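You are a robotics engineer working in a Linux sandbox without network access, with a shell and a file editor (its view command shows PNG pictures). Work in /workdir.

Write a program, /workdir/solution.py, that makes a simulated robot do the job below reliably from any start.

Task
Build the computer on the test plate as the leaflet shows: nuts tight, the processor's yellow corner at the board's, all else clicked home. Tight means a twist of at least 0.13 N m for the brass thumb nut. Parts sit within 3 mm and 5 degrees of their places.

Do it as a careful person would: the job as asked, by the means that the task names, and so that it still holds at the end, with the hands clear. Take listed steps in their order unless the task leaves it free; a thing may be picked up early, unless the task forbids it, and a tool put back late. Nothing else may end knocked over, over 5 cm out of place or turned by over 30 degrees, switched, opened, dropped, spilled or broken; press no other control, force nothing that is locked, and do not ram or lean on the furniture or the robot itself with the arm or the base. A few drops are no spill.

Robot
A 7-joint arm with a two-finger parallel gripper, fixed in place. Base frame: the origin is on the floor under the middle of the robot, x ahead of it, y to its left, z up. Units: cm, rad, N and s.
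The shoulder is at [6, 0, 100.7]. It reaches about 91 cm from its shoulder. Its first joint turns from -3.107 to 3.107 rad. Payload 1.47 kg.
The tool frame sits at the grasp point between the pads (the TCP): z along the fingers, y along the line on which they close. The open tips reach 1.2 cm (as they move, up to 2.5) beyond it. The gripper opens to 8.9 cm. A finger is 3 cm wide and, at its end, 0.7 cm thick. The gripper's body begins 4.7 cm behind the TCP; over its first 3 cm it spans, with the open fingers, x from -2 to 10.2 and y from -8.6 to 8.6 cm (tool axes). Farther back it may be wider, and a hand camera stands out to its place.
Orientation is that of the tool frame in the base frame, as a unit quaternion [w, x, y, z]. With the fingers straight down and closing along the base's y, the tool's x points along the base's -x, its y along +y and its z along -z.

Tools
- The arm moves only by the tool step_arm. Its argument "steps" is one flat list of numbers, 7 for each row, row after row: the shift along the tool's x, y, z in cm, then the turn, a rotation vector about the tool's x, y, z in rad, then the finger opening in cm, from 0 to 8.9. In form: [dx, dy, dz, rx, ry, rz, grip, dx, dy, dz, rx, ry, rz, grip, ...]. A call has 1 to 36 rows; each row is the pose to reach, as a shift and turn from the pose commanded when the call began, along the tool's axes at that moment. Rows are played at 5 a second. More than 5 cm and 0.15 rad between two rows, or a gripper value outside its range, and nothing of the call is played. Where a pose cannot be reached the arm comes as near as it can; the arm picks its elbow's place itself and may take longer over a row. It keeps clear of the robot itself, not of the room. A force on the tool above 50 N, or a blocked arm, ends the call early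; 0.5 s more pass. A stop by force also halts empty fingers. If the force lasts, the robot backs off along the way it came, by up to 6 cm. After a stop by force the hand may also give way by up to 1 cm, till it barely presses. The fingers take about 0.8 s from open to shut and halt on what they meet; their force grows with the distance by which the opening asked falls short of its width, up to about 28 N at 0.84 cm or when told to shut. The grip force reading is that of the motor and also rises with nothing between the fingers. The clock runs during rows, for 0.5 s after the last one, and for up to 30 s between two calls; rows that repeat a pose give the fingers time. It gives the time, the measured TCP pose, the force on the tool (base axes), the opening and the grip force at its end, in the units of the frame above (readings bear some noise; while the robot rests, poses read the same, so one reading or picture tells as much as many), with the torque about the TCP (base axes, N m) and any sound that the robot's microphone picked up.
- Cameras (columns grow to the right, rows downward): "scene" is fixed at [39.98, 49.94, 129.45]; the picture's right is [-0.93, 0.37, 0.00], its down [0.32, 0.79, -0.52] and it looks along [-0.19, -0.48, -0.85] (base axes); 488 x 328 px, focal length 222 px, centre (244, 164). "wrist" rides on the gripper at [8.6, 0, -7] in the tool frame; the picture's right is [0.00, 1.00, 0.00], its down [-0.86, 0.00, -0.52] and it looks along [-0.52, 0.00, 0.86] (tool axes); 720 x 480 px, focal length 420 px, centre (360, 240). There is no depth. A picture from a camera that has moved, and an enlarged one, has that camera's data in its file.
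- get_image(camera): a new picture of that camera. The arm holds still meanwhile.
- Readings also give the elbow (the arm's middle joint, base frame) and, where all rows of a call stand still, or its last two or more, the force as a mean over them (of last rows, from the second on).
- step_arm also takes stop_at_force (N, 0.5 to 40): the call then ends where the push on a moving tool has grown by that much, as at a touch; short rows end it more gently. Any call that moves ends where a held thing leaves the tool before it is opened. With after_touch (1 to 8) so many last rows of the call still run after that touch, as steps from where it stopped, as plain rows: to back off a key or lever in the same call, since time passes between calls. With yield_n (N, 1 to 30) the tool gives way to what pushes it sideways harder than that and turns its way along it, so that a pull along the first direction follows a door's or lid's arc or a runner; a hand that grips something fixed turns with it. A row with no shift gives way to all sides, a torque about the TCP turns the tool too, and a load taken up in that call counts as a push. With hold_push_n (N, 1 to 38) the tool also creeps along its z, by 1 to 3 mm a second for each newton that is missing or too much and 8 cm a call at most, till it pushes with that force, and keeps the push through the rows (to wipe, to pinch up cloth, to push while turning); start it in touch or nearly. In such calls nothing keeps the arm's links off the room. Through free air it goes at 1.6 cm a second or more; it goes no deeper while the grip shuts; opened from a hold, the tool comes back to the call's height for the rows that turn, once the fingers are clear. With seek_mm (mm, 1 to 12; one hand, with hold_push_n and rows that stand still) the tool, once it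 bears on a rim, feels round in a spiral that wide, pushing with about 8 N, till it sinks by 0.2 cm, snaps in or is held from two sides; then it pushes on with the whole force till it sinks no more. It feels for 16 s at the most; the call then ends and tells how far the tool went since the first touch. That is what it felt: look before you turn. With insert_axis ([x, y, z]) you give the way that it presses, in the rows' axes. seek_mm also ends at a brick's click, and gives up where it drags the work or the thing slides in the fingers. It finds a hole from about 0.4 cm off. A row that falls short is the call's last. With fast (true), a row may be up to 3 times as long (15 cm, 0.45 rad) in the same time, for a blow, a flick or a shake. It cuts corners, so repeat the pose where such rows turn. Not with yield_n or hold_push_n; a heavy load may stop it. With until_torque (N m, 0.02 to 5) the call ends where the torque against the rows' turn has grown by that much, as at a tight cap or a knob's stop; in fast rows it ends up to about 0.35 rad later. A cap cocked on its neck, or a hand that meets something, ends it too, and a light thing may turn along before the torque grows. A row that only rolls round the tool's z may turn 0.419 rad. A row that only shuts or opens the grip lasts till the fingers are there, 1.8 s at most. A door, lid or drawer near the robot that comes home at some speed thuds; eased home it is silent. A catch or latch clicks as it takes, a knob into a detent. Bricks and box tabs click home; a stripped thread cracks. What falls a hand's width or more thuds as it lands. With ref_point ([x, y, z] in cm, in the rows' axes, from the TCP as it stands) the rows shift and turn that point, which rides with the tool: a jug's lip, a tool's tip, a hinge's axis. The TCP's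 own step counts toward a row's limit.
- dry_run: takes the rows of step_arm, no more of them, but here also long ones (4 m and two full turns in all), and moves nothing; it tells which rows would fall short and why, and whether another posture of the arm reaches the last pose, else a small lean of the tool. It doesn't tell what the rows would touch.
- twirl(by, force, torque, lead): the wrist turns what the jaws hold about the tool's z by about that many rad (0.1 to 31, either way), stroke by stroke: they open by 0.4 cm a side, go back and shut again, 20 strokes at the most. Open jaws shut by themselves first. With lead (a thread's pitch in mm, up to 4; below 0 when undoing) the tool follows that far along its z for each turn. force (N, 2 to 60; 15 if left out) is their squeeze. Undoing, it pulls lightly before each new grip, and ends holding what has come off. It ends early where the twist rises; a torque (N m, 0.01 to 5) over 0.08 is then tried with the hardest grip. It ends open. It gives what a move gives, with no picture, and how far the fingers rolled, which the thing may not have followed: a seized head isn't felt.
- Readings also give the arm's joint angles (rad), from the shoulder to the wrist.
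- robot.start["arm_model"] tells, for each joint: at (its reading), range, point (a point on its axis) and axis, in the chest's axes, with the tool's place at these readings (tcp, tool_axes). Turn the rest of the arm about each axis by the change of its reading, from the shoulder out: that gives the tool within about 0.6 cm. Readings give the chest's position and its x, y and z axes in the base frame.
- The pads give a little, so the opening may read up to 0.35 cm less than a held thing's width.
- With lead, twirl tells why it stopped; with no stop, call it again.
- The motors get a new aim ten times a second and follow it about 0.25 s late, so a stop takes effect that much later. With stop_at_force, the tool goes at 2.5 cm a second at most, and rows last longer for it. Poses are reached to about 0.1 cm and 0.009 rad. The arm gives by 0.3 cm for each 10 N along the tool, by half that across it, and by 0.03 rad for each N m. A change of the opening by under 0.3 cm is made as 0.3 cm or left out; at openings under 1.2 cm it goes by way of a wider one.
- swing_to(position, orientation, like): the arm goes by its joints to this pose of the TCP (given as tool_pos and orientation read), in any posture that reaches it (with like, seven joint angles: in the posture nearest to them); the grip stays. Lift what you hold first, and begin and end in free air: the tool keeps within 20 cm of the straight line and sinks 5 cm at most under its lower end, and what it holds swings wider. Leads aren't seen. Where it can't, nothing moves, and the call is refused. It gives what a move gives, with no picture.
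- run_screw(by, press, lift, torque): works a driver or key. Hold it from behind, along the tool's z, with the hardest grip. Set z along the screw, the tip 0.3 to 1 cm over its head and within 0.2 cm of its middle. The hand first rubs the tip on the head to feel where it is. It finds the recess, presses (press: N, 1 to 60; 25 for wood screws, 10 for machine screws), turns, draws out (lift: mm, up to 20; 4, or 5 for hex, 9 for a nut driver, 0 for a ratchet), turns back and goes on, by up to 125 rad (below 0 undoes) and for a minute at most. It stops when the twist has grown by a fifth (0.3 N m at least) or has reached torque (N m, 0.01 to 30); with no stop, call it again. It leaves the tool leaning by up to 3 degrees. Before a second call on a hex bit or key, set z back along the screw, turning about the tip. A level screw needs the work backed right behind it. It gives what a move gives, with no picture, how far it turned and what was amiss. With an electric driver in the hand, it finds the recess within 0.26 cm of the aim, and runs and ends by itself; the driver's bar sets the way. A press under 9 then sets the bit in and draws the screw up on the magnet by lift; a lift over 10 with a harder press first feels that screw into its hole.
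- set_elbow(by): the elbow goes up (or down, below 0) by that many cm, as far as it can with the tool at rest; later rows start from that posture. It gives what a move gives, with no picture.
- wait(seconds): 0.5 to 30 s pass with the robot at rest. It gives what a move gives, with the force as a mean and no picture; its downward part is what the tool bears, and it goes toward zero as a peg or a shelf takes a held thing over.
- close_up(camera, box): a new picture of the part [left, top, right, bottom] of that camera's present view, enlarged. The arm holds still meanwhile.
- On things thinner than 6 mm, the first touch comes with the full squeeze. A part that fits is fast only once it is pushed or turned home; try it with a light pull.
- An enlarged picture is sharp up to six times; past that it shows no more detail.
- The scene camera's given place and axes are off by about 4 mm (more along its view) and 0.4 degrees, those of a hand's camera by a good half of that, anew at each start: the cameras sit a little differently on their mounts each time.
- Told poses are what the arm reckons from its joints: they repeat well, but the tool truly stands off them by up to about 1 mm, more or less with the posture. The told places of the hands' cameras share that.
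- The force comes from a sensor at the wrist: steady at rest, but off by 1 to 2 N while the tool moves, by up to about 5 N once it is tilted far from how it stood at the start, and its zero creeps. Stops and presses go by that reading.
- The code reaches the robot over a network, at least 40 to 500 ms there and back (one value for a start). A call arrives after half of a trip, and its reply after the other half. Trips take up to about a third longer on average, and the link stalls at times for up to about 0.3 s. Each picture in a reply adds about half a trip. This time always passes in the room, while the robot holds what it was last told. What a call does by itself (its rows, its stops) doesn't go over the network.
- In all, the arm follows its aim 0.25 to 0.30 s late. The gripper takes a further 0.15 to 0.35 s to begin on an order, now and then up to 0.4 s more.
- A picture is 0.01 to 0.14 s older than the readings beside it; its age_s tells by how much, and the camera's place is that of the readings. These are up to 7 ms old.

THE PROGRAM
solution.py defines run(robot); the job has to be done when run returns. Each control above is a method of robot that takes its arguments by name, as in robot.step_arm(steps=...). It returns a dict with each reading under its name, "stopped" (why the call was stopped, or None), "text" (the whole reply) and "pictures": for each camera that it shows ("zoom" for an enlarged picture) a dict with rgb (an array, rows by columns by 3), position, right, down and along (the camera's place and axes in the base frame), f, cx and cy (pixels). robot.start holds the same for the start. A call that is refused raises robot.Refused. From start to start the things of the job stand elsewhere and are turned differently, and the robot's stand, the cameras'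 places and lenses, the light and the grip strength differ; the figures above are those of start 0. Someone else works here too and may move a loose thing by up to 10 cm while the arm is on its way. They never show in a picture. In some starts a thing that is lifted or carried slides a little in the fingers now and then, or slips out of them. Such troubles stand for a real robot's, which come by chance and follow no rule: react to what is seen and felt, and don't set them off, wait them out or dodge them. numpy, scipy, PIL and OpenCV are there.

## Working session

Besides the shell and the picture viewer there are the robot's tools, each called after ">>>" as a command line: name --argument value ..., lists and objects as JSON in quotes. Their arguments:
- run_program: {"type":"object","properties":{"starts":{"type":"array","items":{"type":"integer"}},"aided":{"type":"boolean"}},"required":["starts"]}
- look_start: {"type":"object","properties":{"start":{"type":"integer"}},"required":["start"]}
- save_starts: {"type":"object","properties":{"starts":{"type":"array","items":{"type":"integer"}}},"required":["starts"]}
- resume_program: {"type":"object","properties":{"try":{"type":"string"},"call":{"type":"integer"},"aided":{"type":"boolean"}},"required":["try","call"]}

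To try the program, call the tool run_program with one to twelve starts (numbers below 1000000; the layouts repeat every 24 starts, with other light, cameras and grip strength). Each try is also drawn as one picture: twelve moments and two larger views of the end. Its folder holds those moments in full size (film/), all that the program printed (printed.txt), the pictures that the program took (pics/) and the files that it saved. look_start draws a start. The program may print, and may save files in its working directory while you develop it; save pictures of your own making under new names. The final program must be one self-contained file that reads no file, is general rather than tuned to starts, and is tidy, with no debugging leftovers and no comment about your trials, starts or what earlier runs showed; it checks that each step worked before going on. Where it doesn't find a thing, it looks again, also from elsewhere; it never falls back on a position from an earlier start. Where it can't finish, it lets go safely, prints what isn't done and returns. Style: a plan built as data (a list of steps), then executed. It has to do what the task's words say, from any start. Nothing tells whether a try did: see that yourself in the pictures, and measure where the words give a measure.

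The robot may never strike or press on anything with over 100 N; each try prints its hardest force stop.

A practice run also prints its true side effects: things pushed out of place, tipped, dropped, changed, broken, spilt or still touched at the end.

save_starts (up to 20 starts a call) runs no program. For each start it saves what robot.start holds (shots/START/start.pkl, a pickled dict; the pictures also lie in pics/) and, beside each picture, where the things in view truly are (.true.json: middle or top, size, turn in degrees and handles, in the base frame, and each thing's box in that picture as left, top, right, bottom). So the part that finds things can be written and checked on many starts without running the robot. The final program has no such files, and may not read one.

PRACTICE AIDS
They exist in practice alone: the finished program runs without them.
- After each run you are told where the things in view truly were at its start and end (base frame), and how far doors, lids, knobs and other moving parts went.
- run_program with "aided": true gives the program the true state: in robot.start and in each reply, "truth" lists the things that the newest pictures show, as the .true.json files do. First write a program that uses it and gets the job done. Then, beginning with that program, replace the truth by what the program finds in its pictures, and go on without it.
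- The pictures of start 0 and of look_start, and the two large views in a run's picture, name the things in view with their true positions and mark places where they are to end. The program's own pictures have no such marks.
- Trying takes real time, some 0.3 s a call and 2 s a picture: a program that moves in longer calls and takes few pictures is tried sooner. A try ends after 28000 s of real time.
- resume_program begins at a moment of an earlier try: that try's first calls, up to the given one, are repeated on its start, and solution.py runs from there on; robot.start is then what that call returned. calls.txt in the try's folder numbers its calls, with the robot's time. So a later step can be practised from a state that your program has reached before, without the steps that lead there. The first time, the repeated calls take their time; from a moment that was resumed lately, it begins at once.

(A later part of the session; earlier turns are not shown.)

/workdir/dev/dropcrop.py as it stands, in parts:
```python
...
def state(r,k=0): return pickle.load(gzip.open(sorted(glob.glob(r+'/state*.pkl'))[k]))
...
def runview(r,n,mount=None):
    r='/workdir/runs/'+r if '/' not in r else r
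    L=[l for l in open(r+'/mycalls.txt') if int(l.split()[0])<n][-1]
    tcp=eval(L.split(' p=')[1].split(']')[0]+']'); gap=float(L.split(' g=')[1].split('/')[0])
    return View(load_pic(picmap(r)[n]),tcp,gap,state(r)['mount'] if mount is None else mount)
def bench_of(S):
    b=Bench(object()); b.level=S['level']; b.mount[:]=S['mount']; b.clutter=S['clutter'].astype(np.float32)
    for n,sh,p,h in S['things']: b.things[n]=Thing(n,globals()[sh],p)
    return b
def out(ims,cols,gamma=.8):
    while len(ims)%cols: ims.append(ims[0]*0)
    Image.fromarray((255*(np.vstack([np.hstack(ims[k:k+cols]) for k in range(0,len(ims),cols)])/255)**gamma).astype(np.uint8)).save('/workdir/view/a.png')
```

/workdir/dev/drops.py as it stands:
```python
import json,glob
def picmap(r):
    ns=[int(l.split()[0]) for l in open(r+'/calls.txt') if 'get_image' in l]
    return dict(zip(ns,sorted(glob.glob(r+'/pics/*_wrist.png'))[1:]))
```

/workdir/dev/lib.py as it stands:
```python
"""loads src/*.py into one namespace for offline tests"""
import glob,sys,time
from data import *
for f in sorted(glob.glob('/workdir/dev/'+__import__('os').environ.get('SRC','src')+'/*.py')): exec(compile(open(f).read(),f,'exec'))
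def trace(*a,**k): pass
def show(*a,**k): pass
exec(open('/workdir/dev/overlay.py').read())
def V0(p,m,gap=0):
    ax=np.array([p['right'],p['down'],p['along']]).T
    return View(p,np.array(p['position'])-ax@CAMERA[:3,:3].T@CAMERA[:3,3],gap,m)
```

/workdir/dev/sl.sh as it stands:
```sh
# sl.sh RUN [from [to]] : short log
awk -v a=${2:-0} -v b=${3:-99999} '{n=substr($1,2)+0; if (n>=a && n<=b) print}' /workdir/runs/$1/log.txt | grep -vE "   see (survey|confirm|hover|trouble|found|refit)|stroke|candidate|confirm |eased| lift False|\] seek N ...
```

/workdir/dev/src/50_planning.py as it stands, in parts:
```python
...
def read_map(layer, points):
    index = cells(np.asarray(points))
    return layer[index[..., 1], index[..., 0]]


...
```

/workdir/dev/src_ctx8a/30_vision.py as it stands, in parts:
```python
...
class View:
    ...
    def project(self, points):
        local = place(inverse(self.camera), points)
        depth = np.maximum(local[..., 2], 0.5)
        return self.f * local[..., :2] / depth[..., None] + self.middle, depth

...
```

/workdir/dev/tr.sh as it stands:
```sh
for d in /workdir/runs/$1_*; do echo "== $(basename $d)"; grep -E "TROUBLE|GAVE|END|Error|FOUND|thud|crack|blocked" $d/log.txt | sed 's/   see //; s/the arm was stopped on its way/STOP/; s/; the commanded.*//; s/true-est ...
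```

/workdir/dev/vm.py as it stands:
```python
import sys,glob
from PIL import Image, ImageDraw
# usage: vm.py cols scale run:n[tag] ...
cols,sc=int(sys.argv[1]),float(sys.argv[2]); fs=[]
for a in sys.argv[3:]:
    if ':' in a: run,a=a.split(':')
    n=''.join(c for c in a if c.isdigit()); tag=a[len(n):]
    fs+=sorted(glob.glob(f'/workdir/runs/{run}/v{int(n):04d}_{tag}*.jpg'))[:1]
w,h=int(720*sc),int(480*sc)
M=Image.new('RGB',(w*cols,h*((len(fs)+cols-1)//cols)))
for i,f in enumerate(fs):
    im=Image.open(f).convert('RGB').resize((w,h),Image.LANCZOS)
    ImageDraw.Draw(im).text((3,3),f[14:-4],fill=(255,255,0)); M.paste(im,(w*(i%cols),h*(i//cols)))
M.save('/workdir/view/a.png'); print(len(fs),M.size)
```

>>> run_program --starts '[11,13,14,15,16,17,19,20]' --aided true

```text
start 11: the program ran to its end; ended at 1354 s after 695 calls; force stops 0; side effects: none; picture: runs/036_start11/film.png
truly, at the start (base frame, cm): test plate middle [49.9, 36.4, 75.5], turned -85.0 degrees; motherboard middle [44.6, 66.2, 78.1], turned -92.0 degrees; processor middle [46.1, 3.2, 76.0], turned -90.0 degrees; brass thumb nut middle [32.0, 54.7, 75.0], turned 161.0 degrees; brass thumb nut middle [31.6, 42.3, 75.0], turned -164.0 degrees; brass thumb nut middle [35.5, 36.1, 75.0], turned 139.0 degrees; brass thumb nut middle [29.0, 29.2, 75.0], turned 154.0 degrees; coin cell middle [52.1, 3.2, 76.0], turned -90.0 degrees; heat sink middle [31.7, 20.2, 75.5], turned -175.0 degrees; processor fan middle [36.5, 11.7, 74.7], turned 114.0 degrees; red memory module middle [45.4, 14.2, 76.4], turned -90.0 degrees; red memory module middle [49.4, 14.2, 76.4], turned -90.0 degrees; yellow power module middle [73.6, 3.2, 74.6], turned 43.0 degrees; purple licence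 dongle middle [57.8, 3.2, 76.9], turned -90.0 degrees; blue graphics card middle [57.4, 14.2, 77.7], turned 180.0 degrees; parts holder middle [51.6, 11.0, 75.3], turned -90.0 degrees
truly, at the end (base frame, cm): test plate middle [49.9, 36.3, 75.5], turned -85.0 degrees; motherboard middle [49.9, 36.3, 77.6], turned -85.0 degrees; brass thumb nut middle [40.6, 45.1, 77.2], turned -88.0 degrees; brass thumb nut middle [59.1, 27.6, 77.2], turned -81.0 degrees; brass thumb nut middle [57.6, 46.5, 77.2], turned -112.0 degrees; brass thumb nut middle [42.2, 26.2, 77.2], turned -80.0 degrees; coin cell middle [49.1, 30.2, 76.8], turned -71.0 degrees; heat sink middle [52.0, 36.0, 78.5], turned -85.0 degrees; processor fan middle [52.0, 36.0, 80.4], turned 95.0 degrees; red memory module middle [43.2, 35.7, 78.0], turned -85.0 degrees; red memory module middle [45.6, 35.9, 78.0], turned -85.0 degrees; yellow power module middle [52.2, 27.3, 78.2], turned 95.0 degrees; purple licence dongle middle [55.2, 30.5, 78.7], turned -85.0 degrees; blue graphics card middle [50.6, 43.2, 79.3], turned -85.0 degrees; leaflet middle [78.3, 39.3, 87.3], turned -86.0 degrees; board rest middle [44.6, 66.2, 75.2], turned -92.0 degrees
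truly, parts that move: spares box right front ear turns from 90 (shut) to 0 (open) degrees: -0 at the start, -0 to -0 on the way, -0 at the end
end 1354.1

start 13: the program ran to its end; ended at 1539 s after 800 calls; force stops 0; side effects: none; picture: runs/036_start13/film.png
truly, at the start (base frame, cm): test plate middle [54.7, 43.8, 75.5], turned 177.0 degrees; motherboard middle [56.2, 71.2, 78.1], turned -105.0 degrees; processor middle [50.1, 10.7, 76.0], turned -87.0 degrees; brass thumb nut middle [35.2, 53.3, 75.0], turned -163.0 degrees; brass thumb nut middle [36.7, 59.2, 75.0], turned 61.0 degrees; brass thumb nut middle [32.7, 40.2, 75.0], turned -120.0 degrees; brass thumb nut middle [37.6, 37.3, 75.0], turned 80.0 degrees; coin cell middle [56.0, 11.1, 76.0], turned -87.0 degrees; heat sink middle [39.7, 25.2, 75.5], turned -124.0 degrees; processor fan middle [37.3, 10.6, 74.7], turned -31.0 degrees; red memory module middle [48.7, 21.7, 76.4], turned -87.0 degrees; red memory module middle [52.7, 21.9, 76.4], turned -87.0 degrees; yellow power module middle [73.3, 10.7, 74.6], turned -68.0 degrees; purple licence dongle middle [61.7, 11.4, 76.9], turned -87.0 degrees; blue graphics card middle [60.7, 22.4, 77.7], turned -177.0 degrees
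truly, at the end (base frame, cm): test plate middle [54.7, 43.8, 75.5], turned 177.0 degrees; motherboard middle [54.6, 43.8, 77.6], turned 177.0 degrees; brass thumb nut middle [45.6, 52.7, 77.2], turned -58.0 degrees; brass thumb nut middle [44.8, 35.7, 77.2], turned 170.0 degrees; brass thumb nut middle [64.6, 51.8, 77.2], turned -108.0 degrees; brass thumb nut middle [63.7, 34.8, 77.2], turned -169.0 degrees; coin cell middle [48.7, 45.4, 76.8], turned -47.0 degrees; heat sink middle [54.0, 41.8, 78.5], turned 177.0 degrees; processor fan middle [54.0, 41.8, 80.4], turned -93.0 degrees; red memory module middle [54.9, 50.6, 78.0], turned 177.0 degrees; red memory module middle [54.8, 48.1, 78.0], turned 177.0 degrees; yellow power module middle [45.3, 42.8, 78.2], turned 177.0 degrees; purple licence dongle middle [48.2, 39.4, 78.7], turned 177.0 degrees; blue graphics card middle [61.3, 42.3, 79.3], turned 177.0 degrees; leaflet middle [83.5, 38.4, 87.3], turned -87.0 degrees; parts holder middle [54.9, 18.8, 75.3], turned -87.0 degrees
truly, parts that move: spares box right side turns from 90 (shut) to 0 (open) degrees: 0 at the start, 0 to 0 on the way, 0 at the end; spares box right front ear turns from 90 (shut) to 0 (open) degrees: -0 at the start, -0 to -0 on the way, -0 at the end
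end 1538.8

start 14: the program ran to its end; ended at 1340 s after 699 calls; force stops 0; side effects: none; picture: runs/036_start14/film.png
truly, at the start (base frame, cm): test plate middle [58.0, 26.2, 75.5], turned -88.0 degrees; motherboard middle [57.2, 55.7, 78.1], turned -114.0 degrees; processor middle [58.3, -8.3, 76.0], turned -95.0 degrees; brass thumb nut middle [38.5, 45.3, 75.0], turned -51.0 degrees; brass thumb nut middle [39.3, 34.6, 75.0], turned 56.0 degrees; brass thumb nut middle [44.1, 19.8, 75.0], turned 137.0 degrees; brass thumb nut middle [38.3, 19.1, 75.0], turned -81.0 degrees; heat sink middle [41.9, 7.1, 75.5], turned -36.0 degrees; processor fan middle [42.6, -3.3, 74.7], turned -143.0 degrees; red memory module middle [58.5, 2.7, 76.4], turned -95.0 degrees; red memory module middle [62.5, 2.4, 76.4], turned -95.0 degrees; yellow power module middle [50.6, -8.0, 74.6], turned 92.0 degrees; blue graphics card middle [70.4, 1.7, 77.7], turned 175.0 degrees
truly, at the end (base frame, cm): test plate middle [58.0, 26.2, 75.5], turned -88.0 degrees; motherboard middle [58.1, 26.2, 77.6], turned -89.0 degrees; brass thumb nut middle [66.8, 17.0, 77.2], turned 31.0 degrees; brass thumb nut middle [66.2, 36.0, 77.2], turned 158.0 degrees; brass thumb nut middle [49.8, 16.4, 77.2], turned -129.0 degrees; brass thumb nut middle [49.2, 35.4, 77.2], turned 46.0 degrees; coin cell middle [56.9, 20.2, 76.8], turned -73.0 degrees; heat sink middle [60.1, 25.8, 78.5], turned 91.0 degrees; processor fan middle [60.1, 25.8, 80.4], turned -178.0 degrees; red memory module middle [51.3, 26.1, 78.0], turned -88.0 degrees; red memory module middle [53.8, 26.1, 78.0], turned -88.0 degrees; yellow power module middle [59.8, 17.1, 78.2], turned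 91.0 degrees; purple licence dongle middle [63.1, 20.2, 78.7], turned -89.0 degrees; blue graphics card middle [59.1, 33.1, 79.3], turned -89.0 degrees; leaflet middle [86.7, 40.0, 87.3], turned -87.0 degrees; board rest middle [57.2, 55.7, 75.2], turned -114.0 degrees
truly, parts that move: spares box right front ear turns from 90 (shut) to 0 (open) degrees: -0 at the start, -0 to -0 on the way, -0 at the end; spares box inner wall turns from 90 (shut) to 0 (open) degrees: 0 at the start, 0 to 0 on the way, 0 at the end; spares box wall top turns from 90 (shut) to 0 (open) degrees: -0 at the start, -0 to -0 on the way, -0 at the end
end 1340.3

start 15: the program ran to its end; ended at 1811 s after 997 calls; force stops 0; side effects: none; picture: runs/036_start15/film.png
truly, at the start (base frame, cm): test plate middle [54.6, 40.3, 75.5], turned -90.0 degrees; motherboard middle [53.4, 71.6, 78.1], turned -111.0 degrees; processor middle [48.0, 6.4, 76.0], turned -92.0 degrees; brass thumb nut middle [39.6, 36.0, 75.0], turned -151.0 degrees; coin cell middle [54.0, 6.2, 76.0], turned -92.0 degrees; heat sink middle [32.8, 18.8, 75.5], turned -64.0 degrees; processor fan middle [35.1, 5.4, 74.7], turned -78.0 degrees; red memory module middle [47.7, 17.4, 76.4], turned -92.0 degrees; red memory module middle [51.7, 17.3, 76.4], turned -92.0 degrees; yellow power module middle [75.4, 25.8, 74.6], turned -21.0 degrees; purple licence dongle middle [59.7, 6.0, 76.9], turned -92.0 degrees; blue graphics card middle [59.6, 17.0, 77.7], turned 178.0 degrees; parts holder middle [53.8, 14.0, 75.3], turned -92.0 degrees; sensor pack middle [50.5, -4.7, 75.1], turned -88.0 degrees; fuse pack middle [43.8, -4.7, 74.9], turned -94.0 degrees; bulb pack middle [57.2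, -4.7, 75.0], turned -92.0 degrees
truly, at the end (base frame, cm): test plate middle [54.5, 40.2, 75.5], turned -90.0 degrees; motherboard middle [54.5, 40.2, 77.6], turned -90.0 degrees; brass thumb nut middle [63.0, 49.8, 77.2], turned -83.0 degrees; brass thumb nut middle [46.1, 30.7, 77.2], turned -58.0 degrees; brass thumb nut middle [46.0, 49.7, 77.2], turned -35.0 degrees; brass thumb nut middle [63.1, 30.8, 77.2], turned -25.0 degrees; coin cell middle [53.2, 34.2, 76.8], turned -89.0 degrees; heat sink middle [56.5, 39.7, 78.5], turned -90.0 degrees; processor fan middle [56.5, 39.7, 80.4], turned -90.0 degrees; red memory module middle [47.7, 40.2, 78.0], turned -90.0 degrees; red memory module middle [50.2, 40.2, 78.0], turned -90.0 degrees; yellow power module middle [56.0, 31.0, 78.2], turned -89.0 degrees; purple licence dongle middle [59.3, 34.1, 78.7], turned -90.0 degrees; blue graphics card middle [55.6, 47.0, 79.3], turned -90.0 degrees; leaflet middle [80.9, 53.4, 87.3], turned -82.0 degrees; board rest middle [53.4, 71.6, 75.2], turned -111.0 degrees
truly, parts that move: spares box inner wall turns from 90 (shut) to 0 (open) degrees: 0 at the start, 0 to 0 on the way, 0 at the end; spares box right side turns from 90 (shut) to 0 (open) degrees: 0 at the start, 0 to 0 on the way, 0 at the end; spares box right front ear turns from 90 (shut) to 0 (open) degrees: -0 at the start, -0 to -0 on the way, -0 at the end; spares box front wall turns from 90 (shut) to 0 (open) degrees: -0 at the start, -0 to -0 on the way, -0 at the end; spares box wall top turns from 90 (shut) to 0 (open) degrees: -0 at the start, -0 to -0 on the way, -0 at the end
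end 1811.0

start 16: the program ran to its end; ended at 1384 s after 749 calls; force stops 0; side effects: none; picture: runs/036_start16/film.png
truly, at the start (base frame, cm): test plate middle [63.6, 22.4, 75.5], turned -175.0 degrees; motherboard middle [63.8, 49.4, 78.1], turned -72.0 degrees; processor middle [58.3, -12.5, 76.0], turned -91.0 degrees; brass thumb nut middle [46.8, 35.9, 75.0], turned -150.0 degrees; brass thumb nut middle [42.9, 27.0, 75.0], turned 21.0 degrees; brass thumb nut middle [47.1, 22.3, 75.0], turned 168.0 degrees; brass thumb nut middle [40.2, 4.9, 75.0], turned -55.0 degrees; coin cell middle [64.3, -12.6, 76.0], turned -91.0 degrees; heat sink middle [48.4, 4.4, 75.5], turned -147.0 degrees; processor fan middle [49.8, -13.9, 74.7], turned 55.0 degrees; red memory module middle [57.8, -1.5, 76.4], turned -91.0 degrees; red memory module middle [61.8, -1.6, 76.4], turned -91.0 degrees; yellow power module middle [78.9, -9.9, 74.6], turned 121.0 degrees; purple licence dongle middle [70.0, -12.7, 76.9], turned -91.0 degrees; blue graphics card middle [69.8, -1.7, 77.7], turned 179.0 degrees; parts holder middle [64.0, -4.8, 75.3], turned -91.0 degrees
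truly, at the end (base frame, cm): test plate middle [63.5, 22.4, 75.5], turned -175.0 degrees; motherboard middle [63.6, 22.5, 77.6], turned -175.0 degrees; brass thumb nut middle [54.9, 13.0, 77.2], turned 112.0 degrees; brass thumb nut middle [73.8, 14.8, 77.2], turned -90.0 degrees; coin cell middle [57.5, 23.2, 76.8], turned -70.0 degrees; heat sink middle [63.3, 20.5, 78.5], turned -175.0 degrees; processor fan middle [63.3, 20.5, 80.4], turned 95.0 degrees; red memory module middle [62.9, 29.3, 78.0], turned -175.0 degrees; red memory module middle [63.2, 26.8, 78.0], turned -175.0 degrees; yellow power module middle [54.5, 20.1, 78.2], turned 5.0 degrees; purple licence dongle middle [57.9, 17.1, 78.7], turned -175.0 degrees; blue graphics card middle [70.4, 21.9, 79.3], turned -175.0 degrees; leaflet middle [93.5, 34.1, 87.3], turned -99.0 degrees; parts holder middle [64.0, -4.8, 75.3], turned -91.0 degrees; board rest middle [63.8, 49.4, 75.2], turned -72.0 degrees
truly, parts that move: spares box right front ear turns from 90 (shut) to 0 (open) degrees: -0 at the start, -0 to -0 on the way, -0 at the end; spares box inner wall turns from 90 (shut) to 0 (open) degrees: 0 at the start, 0 to 0 on the way, 0 at the end; spares box left front ear turns from 90 (shut) to 0 (open) degrees: -0 at the start, -0 to -0 on the way, -0 at the end
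end 1384.4

start 17: the program ran to its end; ended at 1521 s after 761 calls; force stops 0; side effects: none; picture: runs/036_start17/film.png
truly, at the start (base frame, cm): test plate middle [47.9, 32.9, 75.5], turned -96.0 degrees; motherboard middle [56.4, 59.9, 78.1], turned -94.0 degrees; processor middle [46.2, -2.4, 76.0], turned -102.0 degrees; brass thumb nut middle [42.9, 58.3, 75.0], turned -164.0 degrees; brass thumb nut middle [32.6, 37.5, 75.0], turned 146.0 degrees; brass thumb nut middle [33.6, 28.7, 75.0], turned -176.0 degrees; brass thumb nut middle [32.9, 24.0, 75.0], turned -143.0 degrees; coin cell middle [52.0, -3.7, 76.0], turned -102.0 degrees; heat sink middle [32.0, 13.2, 75.5], turned -122.0 degrees; processor fan middle [79.1, 2.0, 74.7], turned 124.0 degrees; red memory module middle [47.8, 8.5, 76.4], turned -102.0 degrees; red memory module middle [51.7, 7.6, 76.4], turned -102.0 degrees; yellow power module middle [37.6, 2.4, 74.6], turned 155.0 degrees; purple licence dongle middle [57.6, -4.9, 76.9], turned -102.0 degrees; blue graphics card middle [59.5, 6.0, 77.7], turned 168.0 degrees
truly, at the end (base frame, cm): test plate middle [47.8, 32.8, 75.5], turned -97.0 degrees; motherboard middle [47.9, 32.9, 77.6], turned -97.0 degrees; brass thumb nut middle [57.4, 41.3, 77.2], turned -67.0 degrees; brass thumb nut middle [40.5, 43.2, 77.2], turned -86.0 degrees; brass thumb nut middle [55.2, 22.4, 77.2], turned -79.0 degrees; brass thumb nut middle [38.3, 24.4, 77.2], turned -21.0 degrees; coin cell middle [45.9, 27.1, 76.8], turned -81.0 degrees; heat sink middle [49.9, 32.1, 78.5], turned -97.0 degrees; processor fan middle [49.9, 32.1, 80.4], turned 83.0 degrees; red memory module middle [41.2, 33.7, 78.0], turned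 -97.0 degrees; red memory module middle [43.7, 33.4, 78.0], turned -97.0 degrees; yellow power module middle [48.3, 23.6, 78.2], turned 84.0 degrees; purple licence dongle middle [52.0, 26.2, 78.7], turned -97.0 degrees; blue graphics card middle [49.9, 39.5, 79.3], turned -97.0 degrees; board rest middle [56.4, 59.9, 75.2], turned -94.0 degrees; leaflet middle [80.9, 34.1, 87.3], turned -89.0 degrees
truly, parts that move: spares box right front ear turns from 90 (shut) to 0 (open) degrees: -0 at the start, -0 to -0 on the way, -0 at the end; spares box inner wall turns from 90 (shut) to 0 (open) degrees: 0 at the start, 0 to 0 on the way, 0 at the end; spares box left front ear turns from 90 (shut) to 0 (open) degrees: -0 at the start, -0 to -0 on the way, -0 at the end; spares box wall top turns from 90 (shut) to 0 (open) degrees: -0 at the start, -0 to -0 on the way, -0 at the end
end 1520.7

start 19: the program ran to its end; ended at 1048 s after 553 calls; force stops 0; side effects: none; picture: runs/036_start19/film.png
truly, at the start (base frame, cm): test plate middle [65.6, 24.0, 75.5], turned -91.0 degrees; motherboard middle [62.5, 51.5, 78.1], turned -93.0 degrees; processor middle [62.3, -10.1, 76.0], turned -102.0 degrees; brass thumb nut middle [50.6, 35.6, 75.0], turned 3.0 degrees; brass thumb nut middle [51.6, 26.9, 75.0], turned -148.0 degrees; brass thumb nut middle [47.7, 21.6, 75.0], turned 154.0 degrees; brass thumb nut middle [48.2, 12.2, 75.0], turned -70.0 degrees; coin cell middle [68.2, -11.3, 76.0], turned -102.0 degrees; heat sink middle [51.0, 3.8, 75.5], turned -85.0 degrees; processor fan middle [49.8, -8.3, 74.7], turned -177.0 degrees; red memory module middle [63.9, 0.8, 76.4], turned -102.0 degrees; red memory module middle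 [67.8, 0.0, 76.4], turned -102.0 degrees; yellow power module middle [86.1, -3.4, 74.6], turned -51.0 degrees; purple licence dongle middle [73.8, -12.5, 76.9], turned -102.0 degrees; blue graphics card middle [75.6, -1.6, 77.7], turned 168.0 degrees; parts holder middle [69.3, -3.6, 75.3], turned -102.0 degrees
truly, at the end (base frame, cm): test plate middle [65.5, 24.0, 75.5], turned -91.0 degrees; motherboard middle [65.6, 24.0, 77.6], turned -91.0 degrees; processor middle [67.6, 23.5, 76.7], turned -91.0 degrees; brass thumb nut middle [56.8, 14.7, 77.2], turned -41.0 degrees; brass thumb nut middle [73.8, 14.3, 77.2], turned 54.0 degrees; coin cell middle [65.8, 20.0, 76.4], turned 110.0 degrees; heat sink middle [51.0, 3.8, 75.5], turned -85.0 degrees; processor fan middle [49.8, -8.3, 74.7], turned -177.0 degrees; red memory module middle [63.9, 0.8, 76.4], turned -102.0 degrees; red memory module middle [67.8, 0.0, 76.4], turned -102.0 degrees; yellow power module middle [86.1, -3.4, 74.6], turned -51.0 degrees; purple licence dongle middle [73.8, -12.5, 76.9], turned -102.0 degrees; blue graphics card middle [75.6, -1.6, 77.7], turned 168.0 degrees; parts holder middle [69.3, -3.6, 75.3], turned -102.0 degrees; leaflet middle [96.2, 31.5, 87.3], turned -90.0 degrees; board rest middle [62.5, 51.5, 75.2], turned -93.0 degrees
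truly, parts that move: spares box right front ear turns from 90 (shut) to 0 (open) degrees: -0 at the start, -0 to -0 on the way, -0 at the end; spares box inner wall turns from 90 (shut) to 0 (open) degrees: 0 at the start, 0 to 0 on the way, 0 at the end
Stopped: there is no way to bring the coin cell to its place. Not done: coin cell, heat sink, fan, second memory module, first memory module, dongle, power module, graphics card
end 1047.7

start 20: the program ran to its end; ended at 1354 s after 753 calls; force stops 0; side effects: none; picture: runs/036_start20/film.png
truly, at the start (base frame, cm): test plate middle [53.3, 43.2, 75.5], turned -101.0 degrees; motherboard middle [48.8, 70.2, 78.1], turned -78.0 degrees; processor middle [50.8, 9.0, 76.0], turned -101.0 degrees; brass thumb nut middle [33.1, 53.7, 75.0], turned 9.0 degrees; brass thumb nut middle [33.7, 48.1, 75.0], turned 174.0 degrees; brass thumb nut middle [37.5, 35.2, 75.0], turned 174.0 degrees; brass thumb nut middle [33.1, 32.0, 75.0], turned -158.0 degrees; coin cell middle [56.7, 7.9, 76.0], turned -101.0 degrees; heat sink middle [42.3, 23.7, 75.5], turned -86.0 degrees; processor fan middle [41.5, 11.6, 74.7], turned -12.0 degrees; red memory module middle [52.2, 19.9, 76.4], turned -101.0 degrees; red memory module middle [56.1, 19.2, 76.4], turned -101.0 degrees; yellow power module middle [34.5, 21.4, 74.6], turned -154.0 degrees; purple licence dongle middle [62.3, 6.9, 76.9], turned -101.0 degrees; blue graphics card middle [63.9, 17.8, 77.7], turned 169.0 degrees; relay middle [37.1, -4.9, 75.1], turned -87.0 degrees
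truly, at the end (base frame, cm): test plate middle [53.3, 43.1, 75.5], turned -100.0 degrees; motherboard middle [53.3, 43.2, 77.6], turned -101.0 degrees; brass thumb nut middle [46.7, 54.0, 77.2], turned 128.0 degrees; brass thumb nut middle [60.0, 32.3, 77.2], turned -98.0 degrees; brass thumb nut middle [63.4, 50.9, 77.2], turned 154.0 degrees; brass thumb nut middle [43.2, 35.3, 77.2], turned -47.0 degrees; coin cell middle [50.9, 37.5, 76.8], turned -100.0 degrees; heat sink middle [55.2, 42.3, 78.5], turned -101.0 degrees; processor fan middle [55.2, 42.3, 80.4], turned 79.0 degrees; red memory module middle [46.7, 44.5, 78.0], turned -101.0 degrees; red memory module middle [49.1, 44.0, 78.0], turned -101.0 degrees; yellow power module middle [53.1, 33.9, 78.2], turned -101.0 degrees; purple licence dongle middle [56.9, 36.2, 78.7], turned -101.0 degrees; blue graphics card middle [55.8, 49.6, 79.3], turned -101.0 degrees; board rest middle [48.8, 70.2, 75.2], turned -78.0 degrees; leaflet middle [82.7, 42.6, 87.3], turned -88.0 degrees
truly, parts that move: spares box right side turns from 90 (shut) to 0 (open) degrees: 0 at the start, 0 to 0 on the way, 0 at the end; spares box right front ear turns from 90 (shut) to 0 (open) degrees: -0 at the start, -0 to -0 on the way, -0 at the end
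end 1354.1
```

```bash
cd /workdir/dev; sh tr.sh 036
```

```text
== 036_start11
[226 486] TROUBLE third nut the third nut is no longer where it was
[254 526] FOUND third nut (37.54,25.22,73.93|-7.7 t0.0)  [ 0.06 -0.02  0.03] yaw=154.0 tilt=0
[694 1354] END cpu 156.634 pics 102 MB 369
== 036_start13
[799 1539] END cpu 152.810 pics 96 MB 336
== 036_start14
[697 1340] END cpu 169.661 pics 98 MB 360
== 036_start15
[504 977] FOUND heat sink (32.78,18.85,73.96|-63.3 t0.1)  [ 0.02 -0.05  0.04] yaw=-64.0 tilt=0
[672 1241] TROUBLE power module the fingers met something on their way round the power module
[705 1294] FOUND power module (77.11,25.19,74.58|6.6 t89.9)  [-0.03 -0.02  0.01] yaw=-21.0 tilt=90
[715 1320] TROUBLE power module the fingers met something on their way round the power module
[748 1374] FOUND power module (77.10,25.19,74.59|9.0 t89.9)  [-0.02 -0.03  0.01] yaw=-21.0 tilt=90
[758 1398] TROUBLE power module the fingers met something on their way round the power module
[791 1450] FOUND power module (77.10,25.17,74.57|6.7 t89.9)  [-0.01 -0.01  0.02] yaw=-21.0 tilt=90
[801 1476] TROUBLE power module the fingers met something on their way round the power module
[834 1527] FOUND power module (77.12,25.20,74.57|4.7 t89.9)  [-0.03 -0.04  0.03] yaw=-21.0 tilt=90
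[844 1552] TROUBLE power module the fingers met something on their way round the power module
[877 1604] FOUND power module (77.09,25.19,74.58|3.7 t89.9)  [-0.01 -0.03  0.02] yaw=-21.0 tilt=90
[996 1811] END cpu 269.208 pics 155 MB 390
== 036_start16
[747 1384] END cpu 146.671 pics 96 MB 341
== 036_start17
[446 944] FOUND heat sink (32.03,13.17,73.91|58.2 t0.0)  [-0.03  0.03  0.09] yaw=-122.0 tilt=0
[613 1249] TROUBLE power module STOP: stopped in row 5: the held thing left the tool
[643 1298] FOUND power module (36.17,3.16,74.58|112.1 t89.6)  [0.   0.01 0.01] yaw=151.0 tilt=90
[760 1521] END cpu 179.795 pics 115 MB 373
== 036_start19
[163 324] TROUBLE second nut the second nut is not between the fingers as it should be
[193 363] FOUND second nut (54.66,41.67,74.02|-0.7 t0.0)  [ 0.04  0.03 -0.06] yaw=7.0 tilt=0
[495 968]    ! ['heard: thud', 'stopped: the held thing left the tool
[495 968] TROUBLE coin cell STOP: the held thing left the tool
[522 1001] FOUND coin cell (65.76,20.08,76.44|-0.0 t180.0)  [ 0.04 -0.08  0.12] yaw=110.0 tilt=180
[522 1001] TROUBLE coin cell there is no way to bring the coin cell to its place
[549 1040] FOUND coin cell (65.75,20.07,76.42|-0.0 t180.0)  [ 0.05 -0.07  0.14] yaw=110.0 tilt=180
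[549 1040] TROUBLE coin cell there is no way to bring the coin cell to its place
[550 1040] GAVE UP there is no way to bring the coin cell to its place
[552 1048] END cpu 137.644 pics 77 MB 371
== 036_start20
[752 1354] END cpu 142.705 pics 92 MB 334
```

```bash
cd /workdir/dev; sh sl.sh 036_start15 655 900 | grep -vE "scrutin|LOST|refit mother"; grep -E "^(66[89]|67[0-3]|71[3-6]) " ../runs/036_start15/mycalls.txt | cut -c1-260; python3 vm.py 2 0.8 036_start15:668r 711r 705F 881r; ls ../runs/036_start15/v0[678]* | tr '\n' ' ' | sed 's|../runs/036_start15/||g'
```

```text
[662 1219] refit power module 0.716
[662 1219] plan power module to 16 cost 7.701 3.403 ahead 5.111 direct inf
[662 1219] move [72.39  0.38 76.78 -0.61 -0.68 -0.75] [50.05  0.93 78.09 -0.37  0.49  0.64] 4.600 False 0.000 False
[667 1232] refit power module 0.805
[672 1241] TROUBLE power module the fingers met something on their way round the power module
[705 1294]    see FOUND power module (77.11,25.19,74.58|6.6 t89.9)  true-est=[-0.03 -0.02  0.01] yaw=-21.0 tilt=90
[705 1294] plan power module to 16 cost 10.552 4.383 ahead 5.111 direct inf
[705 1294] move [72.62  0.37 76.91 -0.64 -0.71 -0.73] [50.25  0.93 77.75 -0.36  0.49  0.64] 4.600 False 0.000 False
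[710 1310] refit power module 0.808
[715 1320] TROUBLE power module the fingers met something on their way round the power module
[748 1374]    see FOUND power module (77.10,25.19,74.59|9.0 t89.9)  true-est=[-0.02 -0.03  0.01] yaw=-21.0 tilt=90
[748 1374] plan power module to 16 cost 11.068 4.883 ahead 5.111 direct inf
[748 1374] move [72.61  0.37 76.91 -0.64 -0.71 -0.74] [50.25  0.93 77.75 -0.36  0.49  0.64] 4.600 False 0.000 False
[753 1389] refit power module 0.803
[758 1398] TROUBLE power module the fingers met something on their way round the power module
[791 1450]    see FOUND power module (77.10,25.17,74.57|6.7 t89.9)  true-est=[-0.01 -0.01  0.02] yaw=-21.0 tilt=90
[791 1450] plan power module to 16 cost 11.632 5.383 ahead 5.111 direct inf
[791 1450] move [72.6   0.37 76.9  -0.64 -0.71 -0.74] [50.25  0.93 77.75 -0.36  0.49  0.64] 4.600 False 0.000 False
[796 1467] refit power module 0.808
[801 1476] TROUBLE power module the fingers met something on their way round the power module
[834 1527]    see FOUND power module (77.12,25.20,74.57|4.7 t89.9)  true-est=[-0.03 -0.04  0.03] yaw=-21.0 tilt=90
[834 1527] plan power module to 16 cost 12.126 5.883 ahead 5.111 direct inf
[834 1527] move [72.63  0.37 76.9  -0.64 -0.71 -0.74] [50.25  0.93 77.75 -0.36  0.49  0.64] 4.600 False 0.000 False
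[839 1543] refit power module 0.807
[844 1552] TROUBLE power module the fingers met something on their way round the power module
[877 1604]    see FOUND power module (77.09,25.19,74.58|3.7 t89.9)  true-est=[-0.01 -0.03  0.02] yaw=-21.0 tilt=90
[877 1604] plan power module to 10 cost 1.549 1.398 ahead 20.420 direct inf
[877 1604] move [73.91  0.35 76.84  0.21 -0.18  0.86] [49.7   0.93 76.85 -0.22 -0.17 -0.93] 3.600 False 0.000 False
[880 1615] refit power module 0.715
[884 1621] grip 3.600 3.600 [-0.02  0.04 -0.02] [-0.43 -0.07  0.98]
668 1235.0 step_arm n=9 {} p=[69.57, 27.98, 93.06] F=[-0.2, -0.5, 0.6] T=[0.02, 0.03, 0.01] g=5.61/0.1 q=[ 0.5   0.46 -0.09  1.84  0.13  0.2   0.69] []
669 1236.0 swing_to n=0 {} p=[73.29, 26.6, 92.95] F=[-0.4, -0.2, 1.0] T=[-0.05, 0.04, -0.03] g=5.61/0.1 q=[ 0.39  0.54 -0.02  1.72  0.03  0.21  0.73] []
670 1238.7 step_arm n=9 {} p=[73.24, 26.56, 78.18] F=[-0.1, -0.4, 0.2] T=[0.01, 0.01, 0.02] g=5.61/0.1 q=[ 1.16  1.16 -0.9   1.61 -0.24  0.17  1.46] []
671 1239.5 step_arm n=1 {} p=[73.24, 26.59, 78.21] F=[-0.16, -0.36, 0.25] T=[0.02, 0.03, 0.01] g=5.61/0.1 q=[ 1.16  1.16 -0.9   1.61 -0.24  0.17  1.46] []
672 1241.2 step_arm n=6 {'stop_at_force': 4} p=[73.31, 26.57, 77.36] F=[-0.3, -0.7, 0.6] T=[0.04, 0.02, 0.05] g=5.61/0.0 q=[ 1.15  1.18 -0.9   1.6  -0.23  0.16  1.47] ["stopped in row 5: the force on the tool changed by as much as was asked; the commanded pose
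713 1317.2 step_arm n=9 {} p=[73.54, 26.5, 78.07] F=[-0.1, -0.5, 0.0] T=[0.0, 0.01, 0.03] g=5.61/0.1 q=[ 1.19  1.22 -0.95  1.6  -0.18  0.16  1.46] []
714 1318.1 step_arm n=1 {} p=[73.54, 26.5, 78.07] F=[-0.1, -0.49, 0.03] T=[-0.01, -0.01, 0.04] g=5.58/0.0 q=[ 1.19  1.22 -0.95  1.6  -0.18  0.16  1.45] []
715 1319.6 step_arm n=5 {'stop_at_force': 4} p=[73.62, 26.42, 77.53] F=[-0.5, -1.0, 1.0] T=[0.04, 0.03, 0.09] g=5.61/0.0 q=[ 1.18  1.23 -0.95  1.59 -0.18  0.16  1.45] ["stopped in row 5: the force on the tool changed by as much as was asked; the commanded pose
1 (1152, 384)
v0607_confirm.jpg v0607_hover.jpg v0609_confirm.jpg v0609_hover.jpg v0620_confirm.jpg v0620_refit.jpg v0624_refit.jpg v0627_refit.jpg v0637_confirm.jpg v0637_hover.jpg v0639_confirm.jpg v0639_hover.jpg v0649_confirm.jpg v0649_refit.jpg v0662_refit.jpg v0667_refit.jpg v0673_trouble.jpg v0679_refit.jpg v0704_found.jpg v0705_FOUND.jpg v0710_refit.jpg v0716_trouble.jpg v0722_refit.jpg v0747_found.jpg v0748_FOUND.jpg v0753_refit.jpg v0759_trouble.jpg v0765_refit.jpg v0790_found.jpg v0791_FOUND.jpg v0796_refit.jpg v0802_trouble.jpg v0808_refit.jpg v0833_found.jpg v0834_FOUND.jpg v0839_refit.jpg v0845_trouble.jpg v0851_refit.jpg v0876_found.jpg v0877_FOUND.jpg v0880_refit.jpg v0897_refit.jpg 
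```

```bash
cd /workdir/dev; python3 vm.py 2 0.8 036_start15:673t 667r 704f 679r
```

```text
4 (1152, 768)
```

View /workdir/view/a.png

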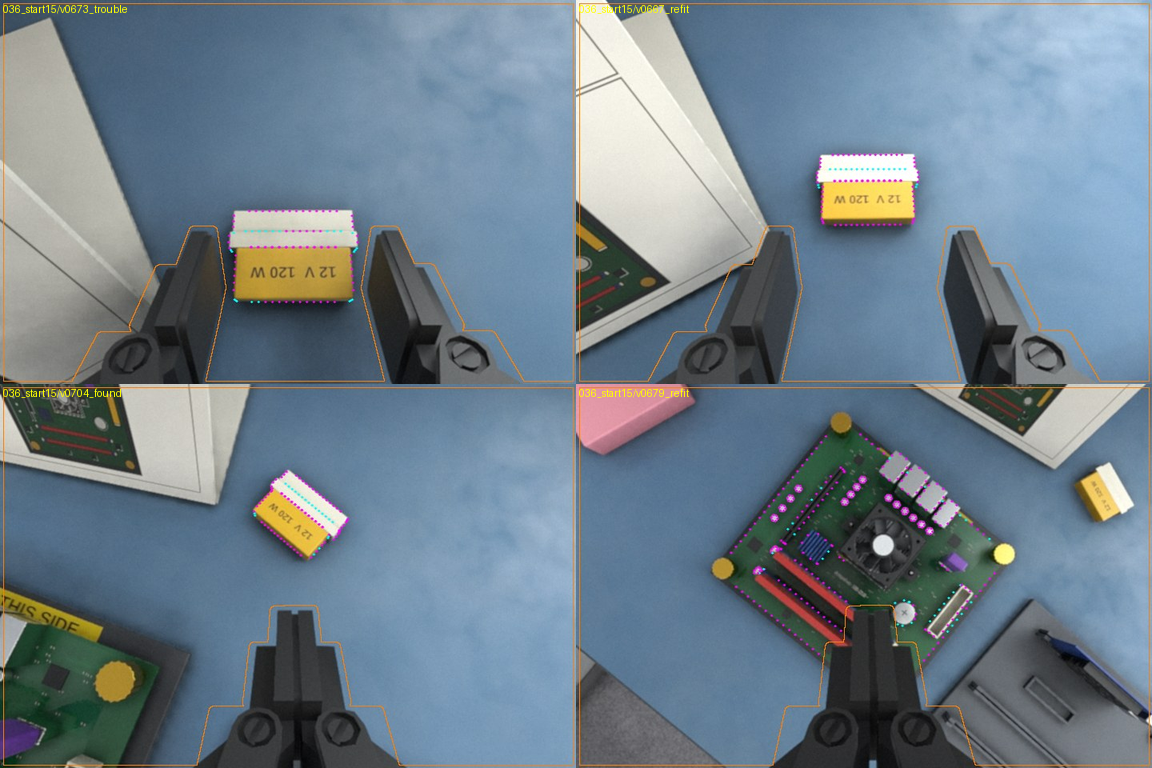

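```bash
cd /workdir/dev; cat > t_cl.py <<'EOF'
from dropcrop import *
r='/workdir/runs/036_start15'; S=state(r,0); b=bench_of(S)
ims=[]
for n in (704,679):
    v=runview('036_start15',[k for k in sorted(picmap(r)) if k<=n][-1]); im=v.rgb.copy()
    P=np.array([(x,y,b.level) for x in np.arange(62,92,.25) for y in np.arange(20,50,.25)]); h=read_map(b.clutter,P)
    for p,hh in zip(v.project(P)[0],h):
        if hh>0 and (0<=p).all() and (p<(719,479)).all(): im[int(p[1]),int(p[0])]=(255,0,0) if hh<=3.5 else (0,0,255) if hh<8 else (0,160,0)
    ims.append(im)
out(ims,2,1)
EOF
python3 t_cl.py
```

```text
(no output)
```

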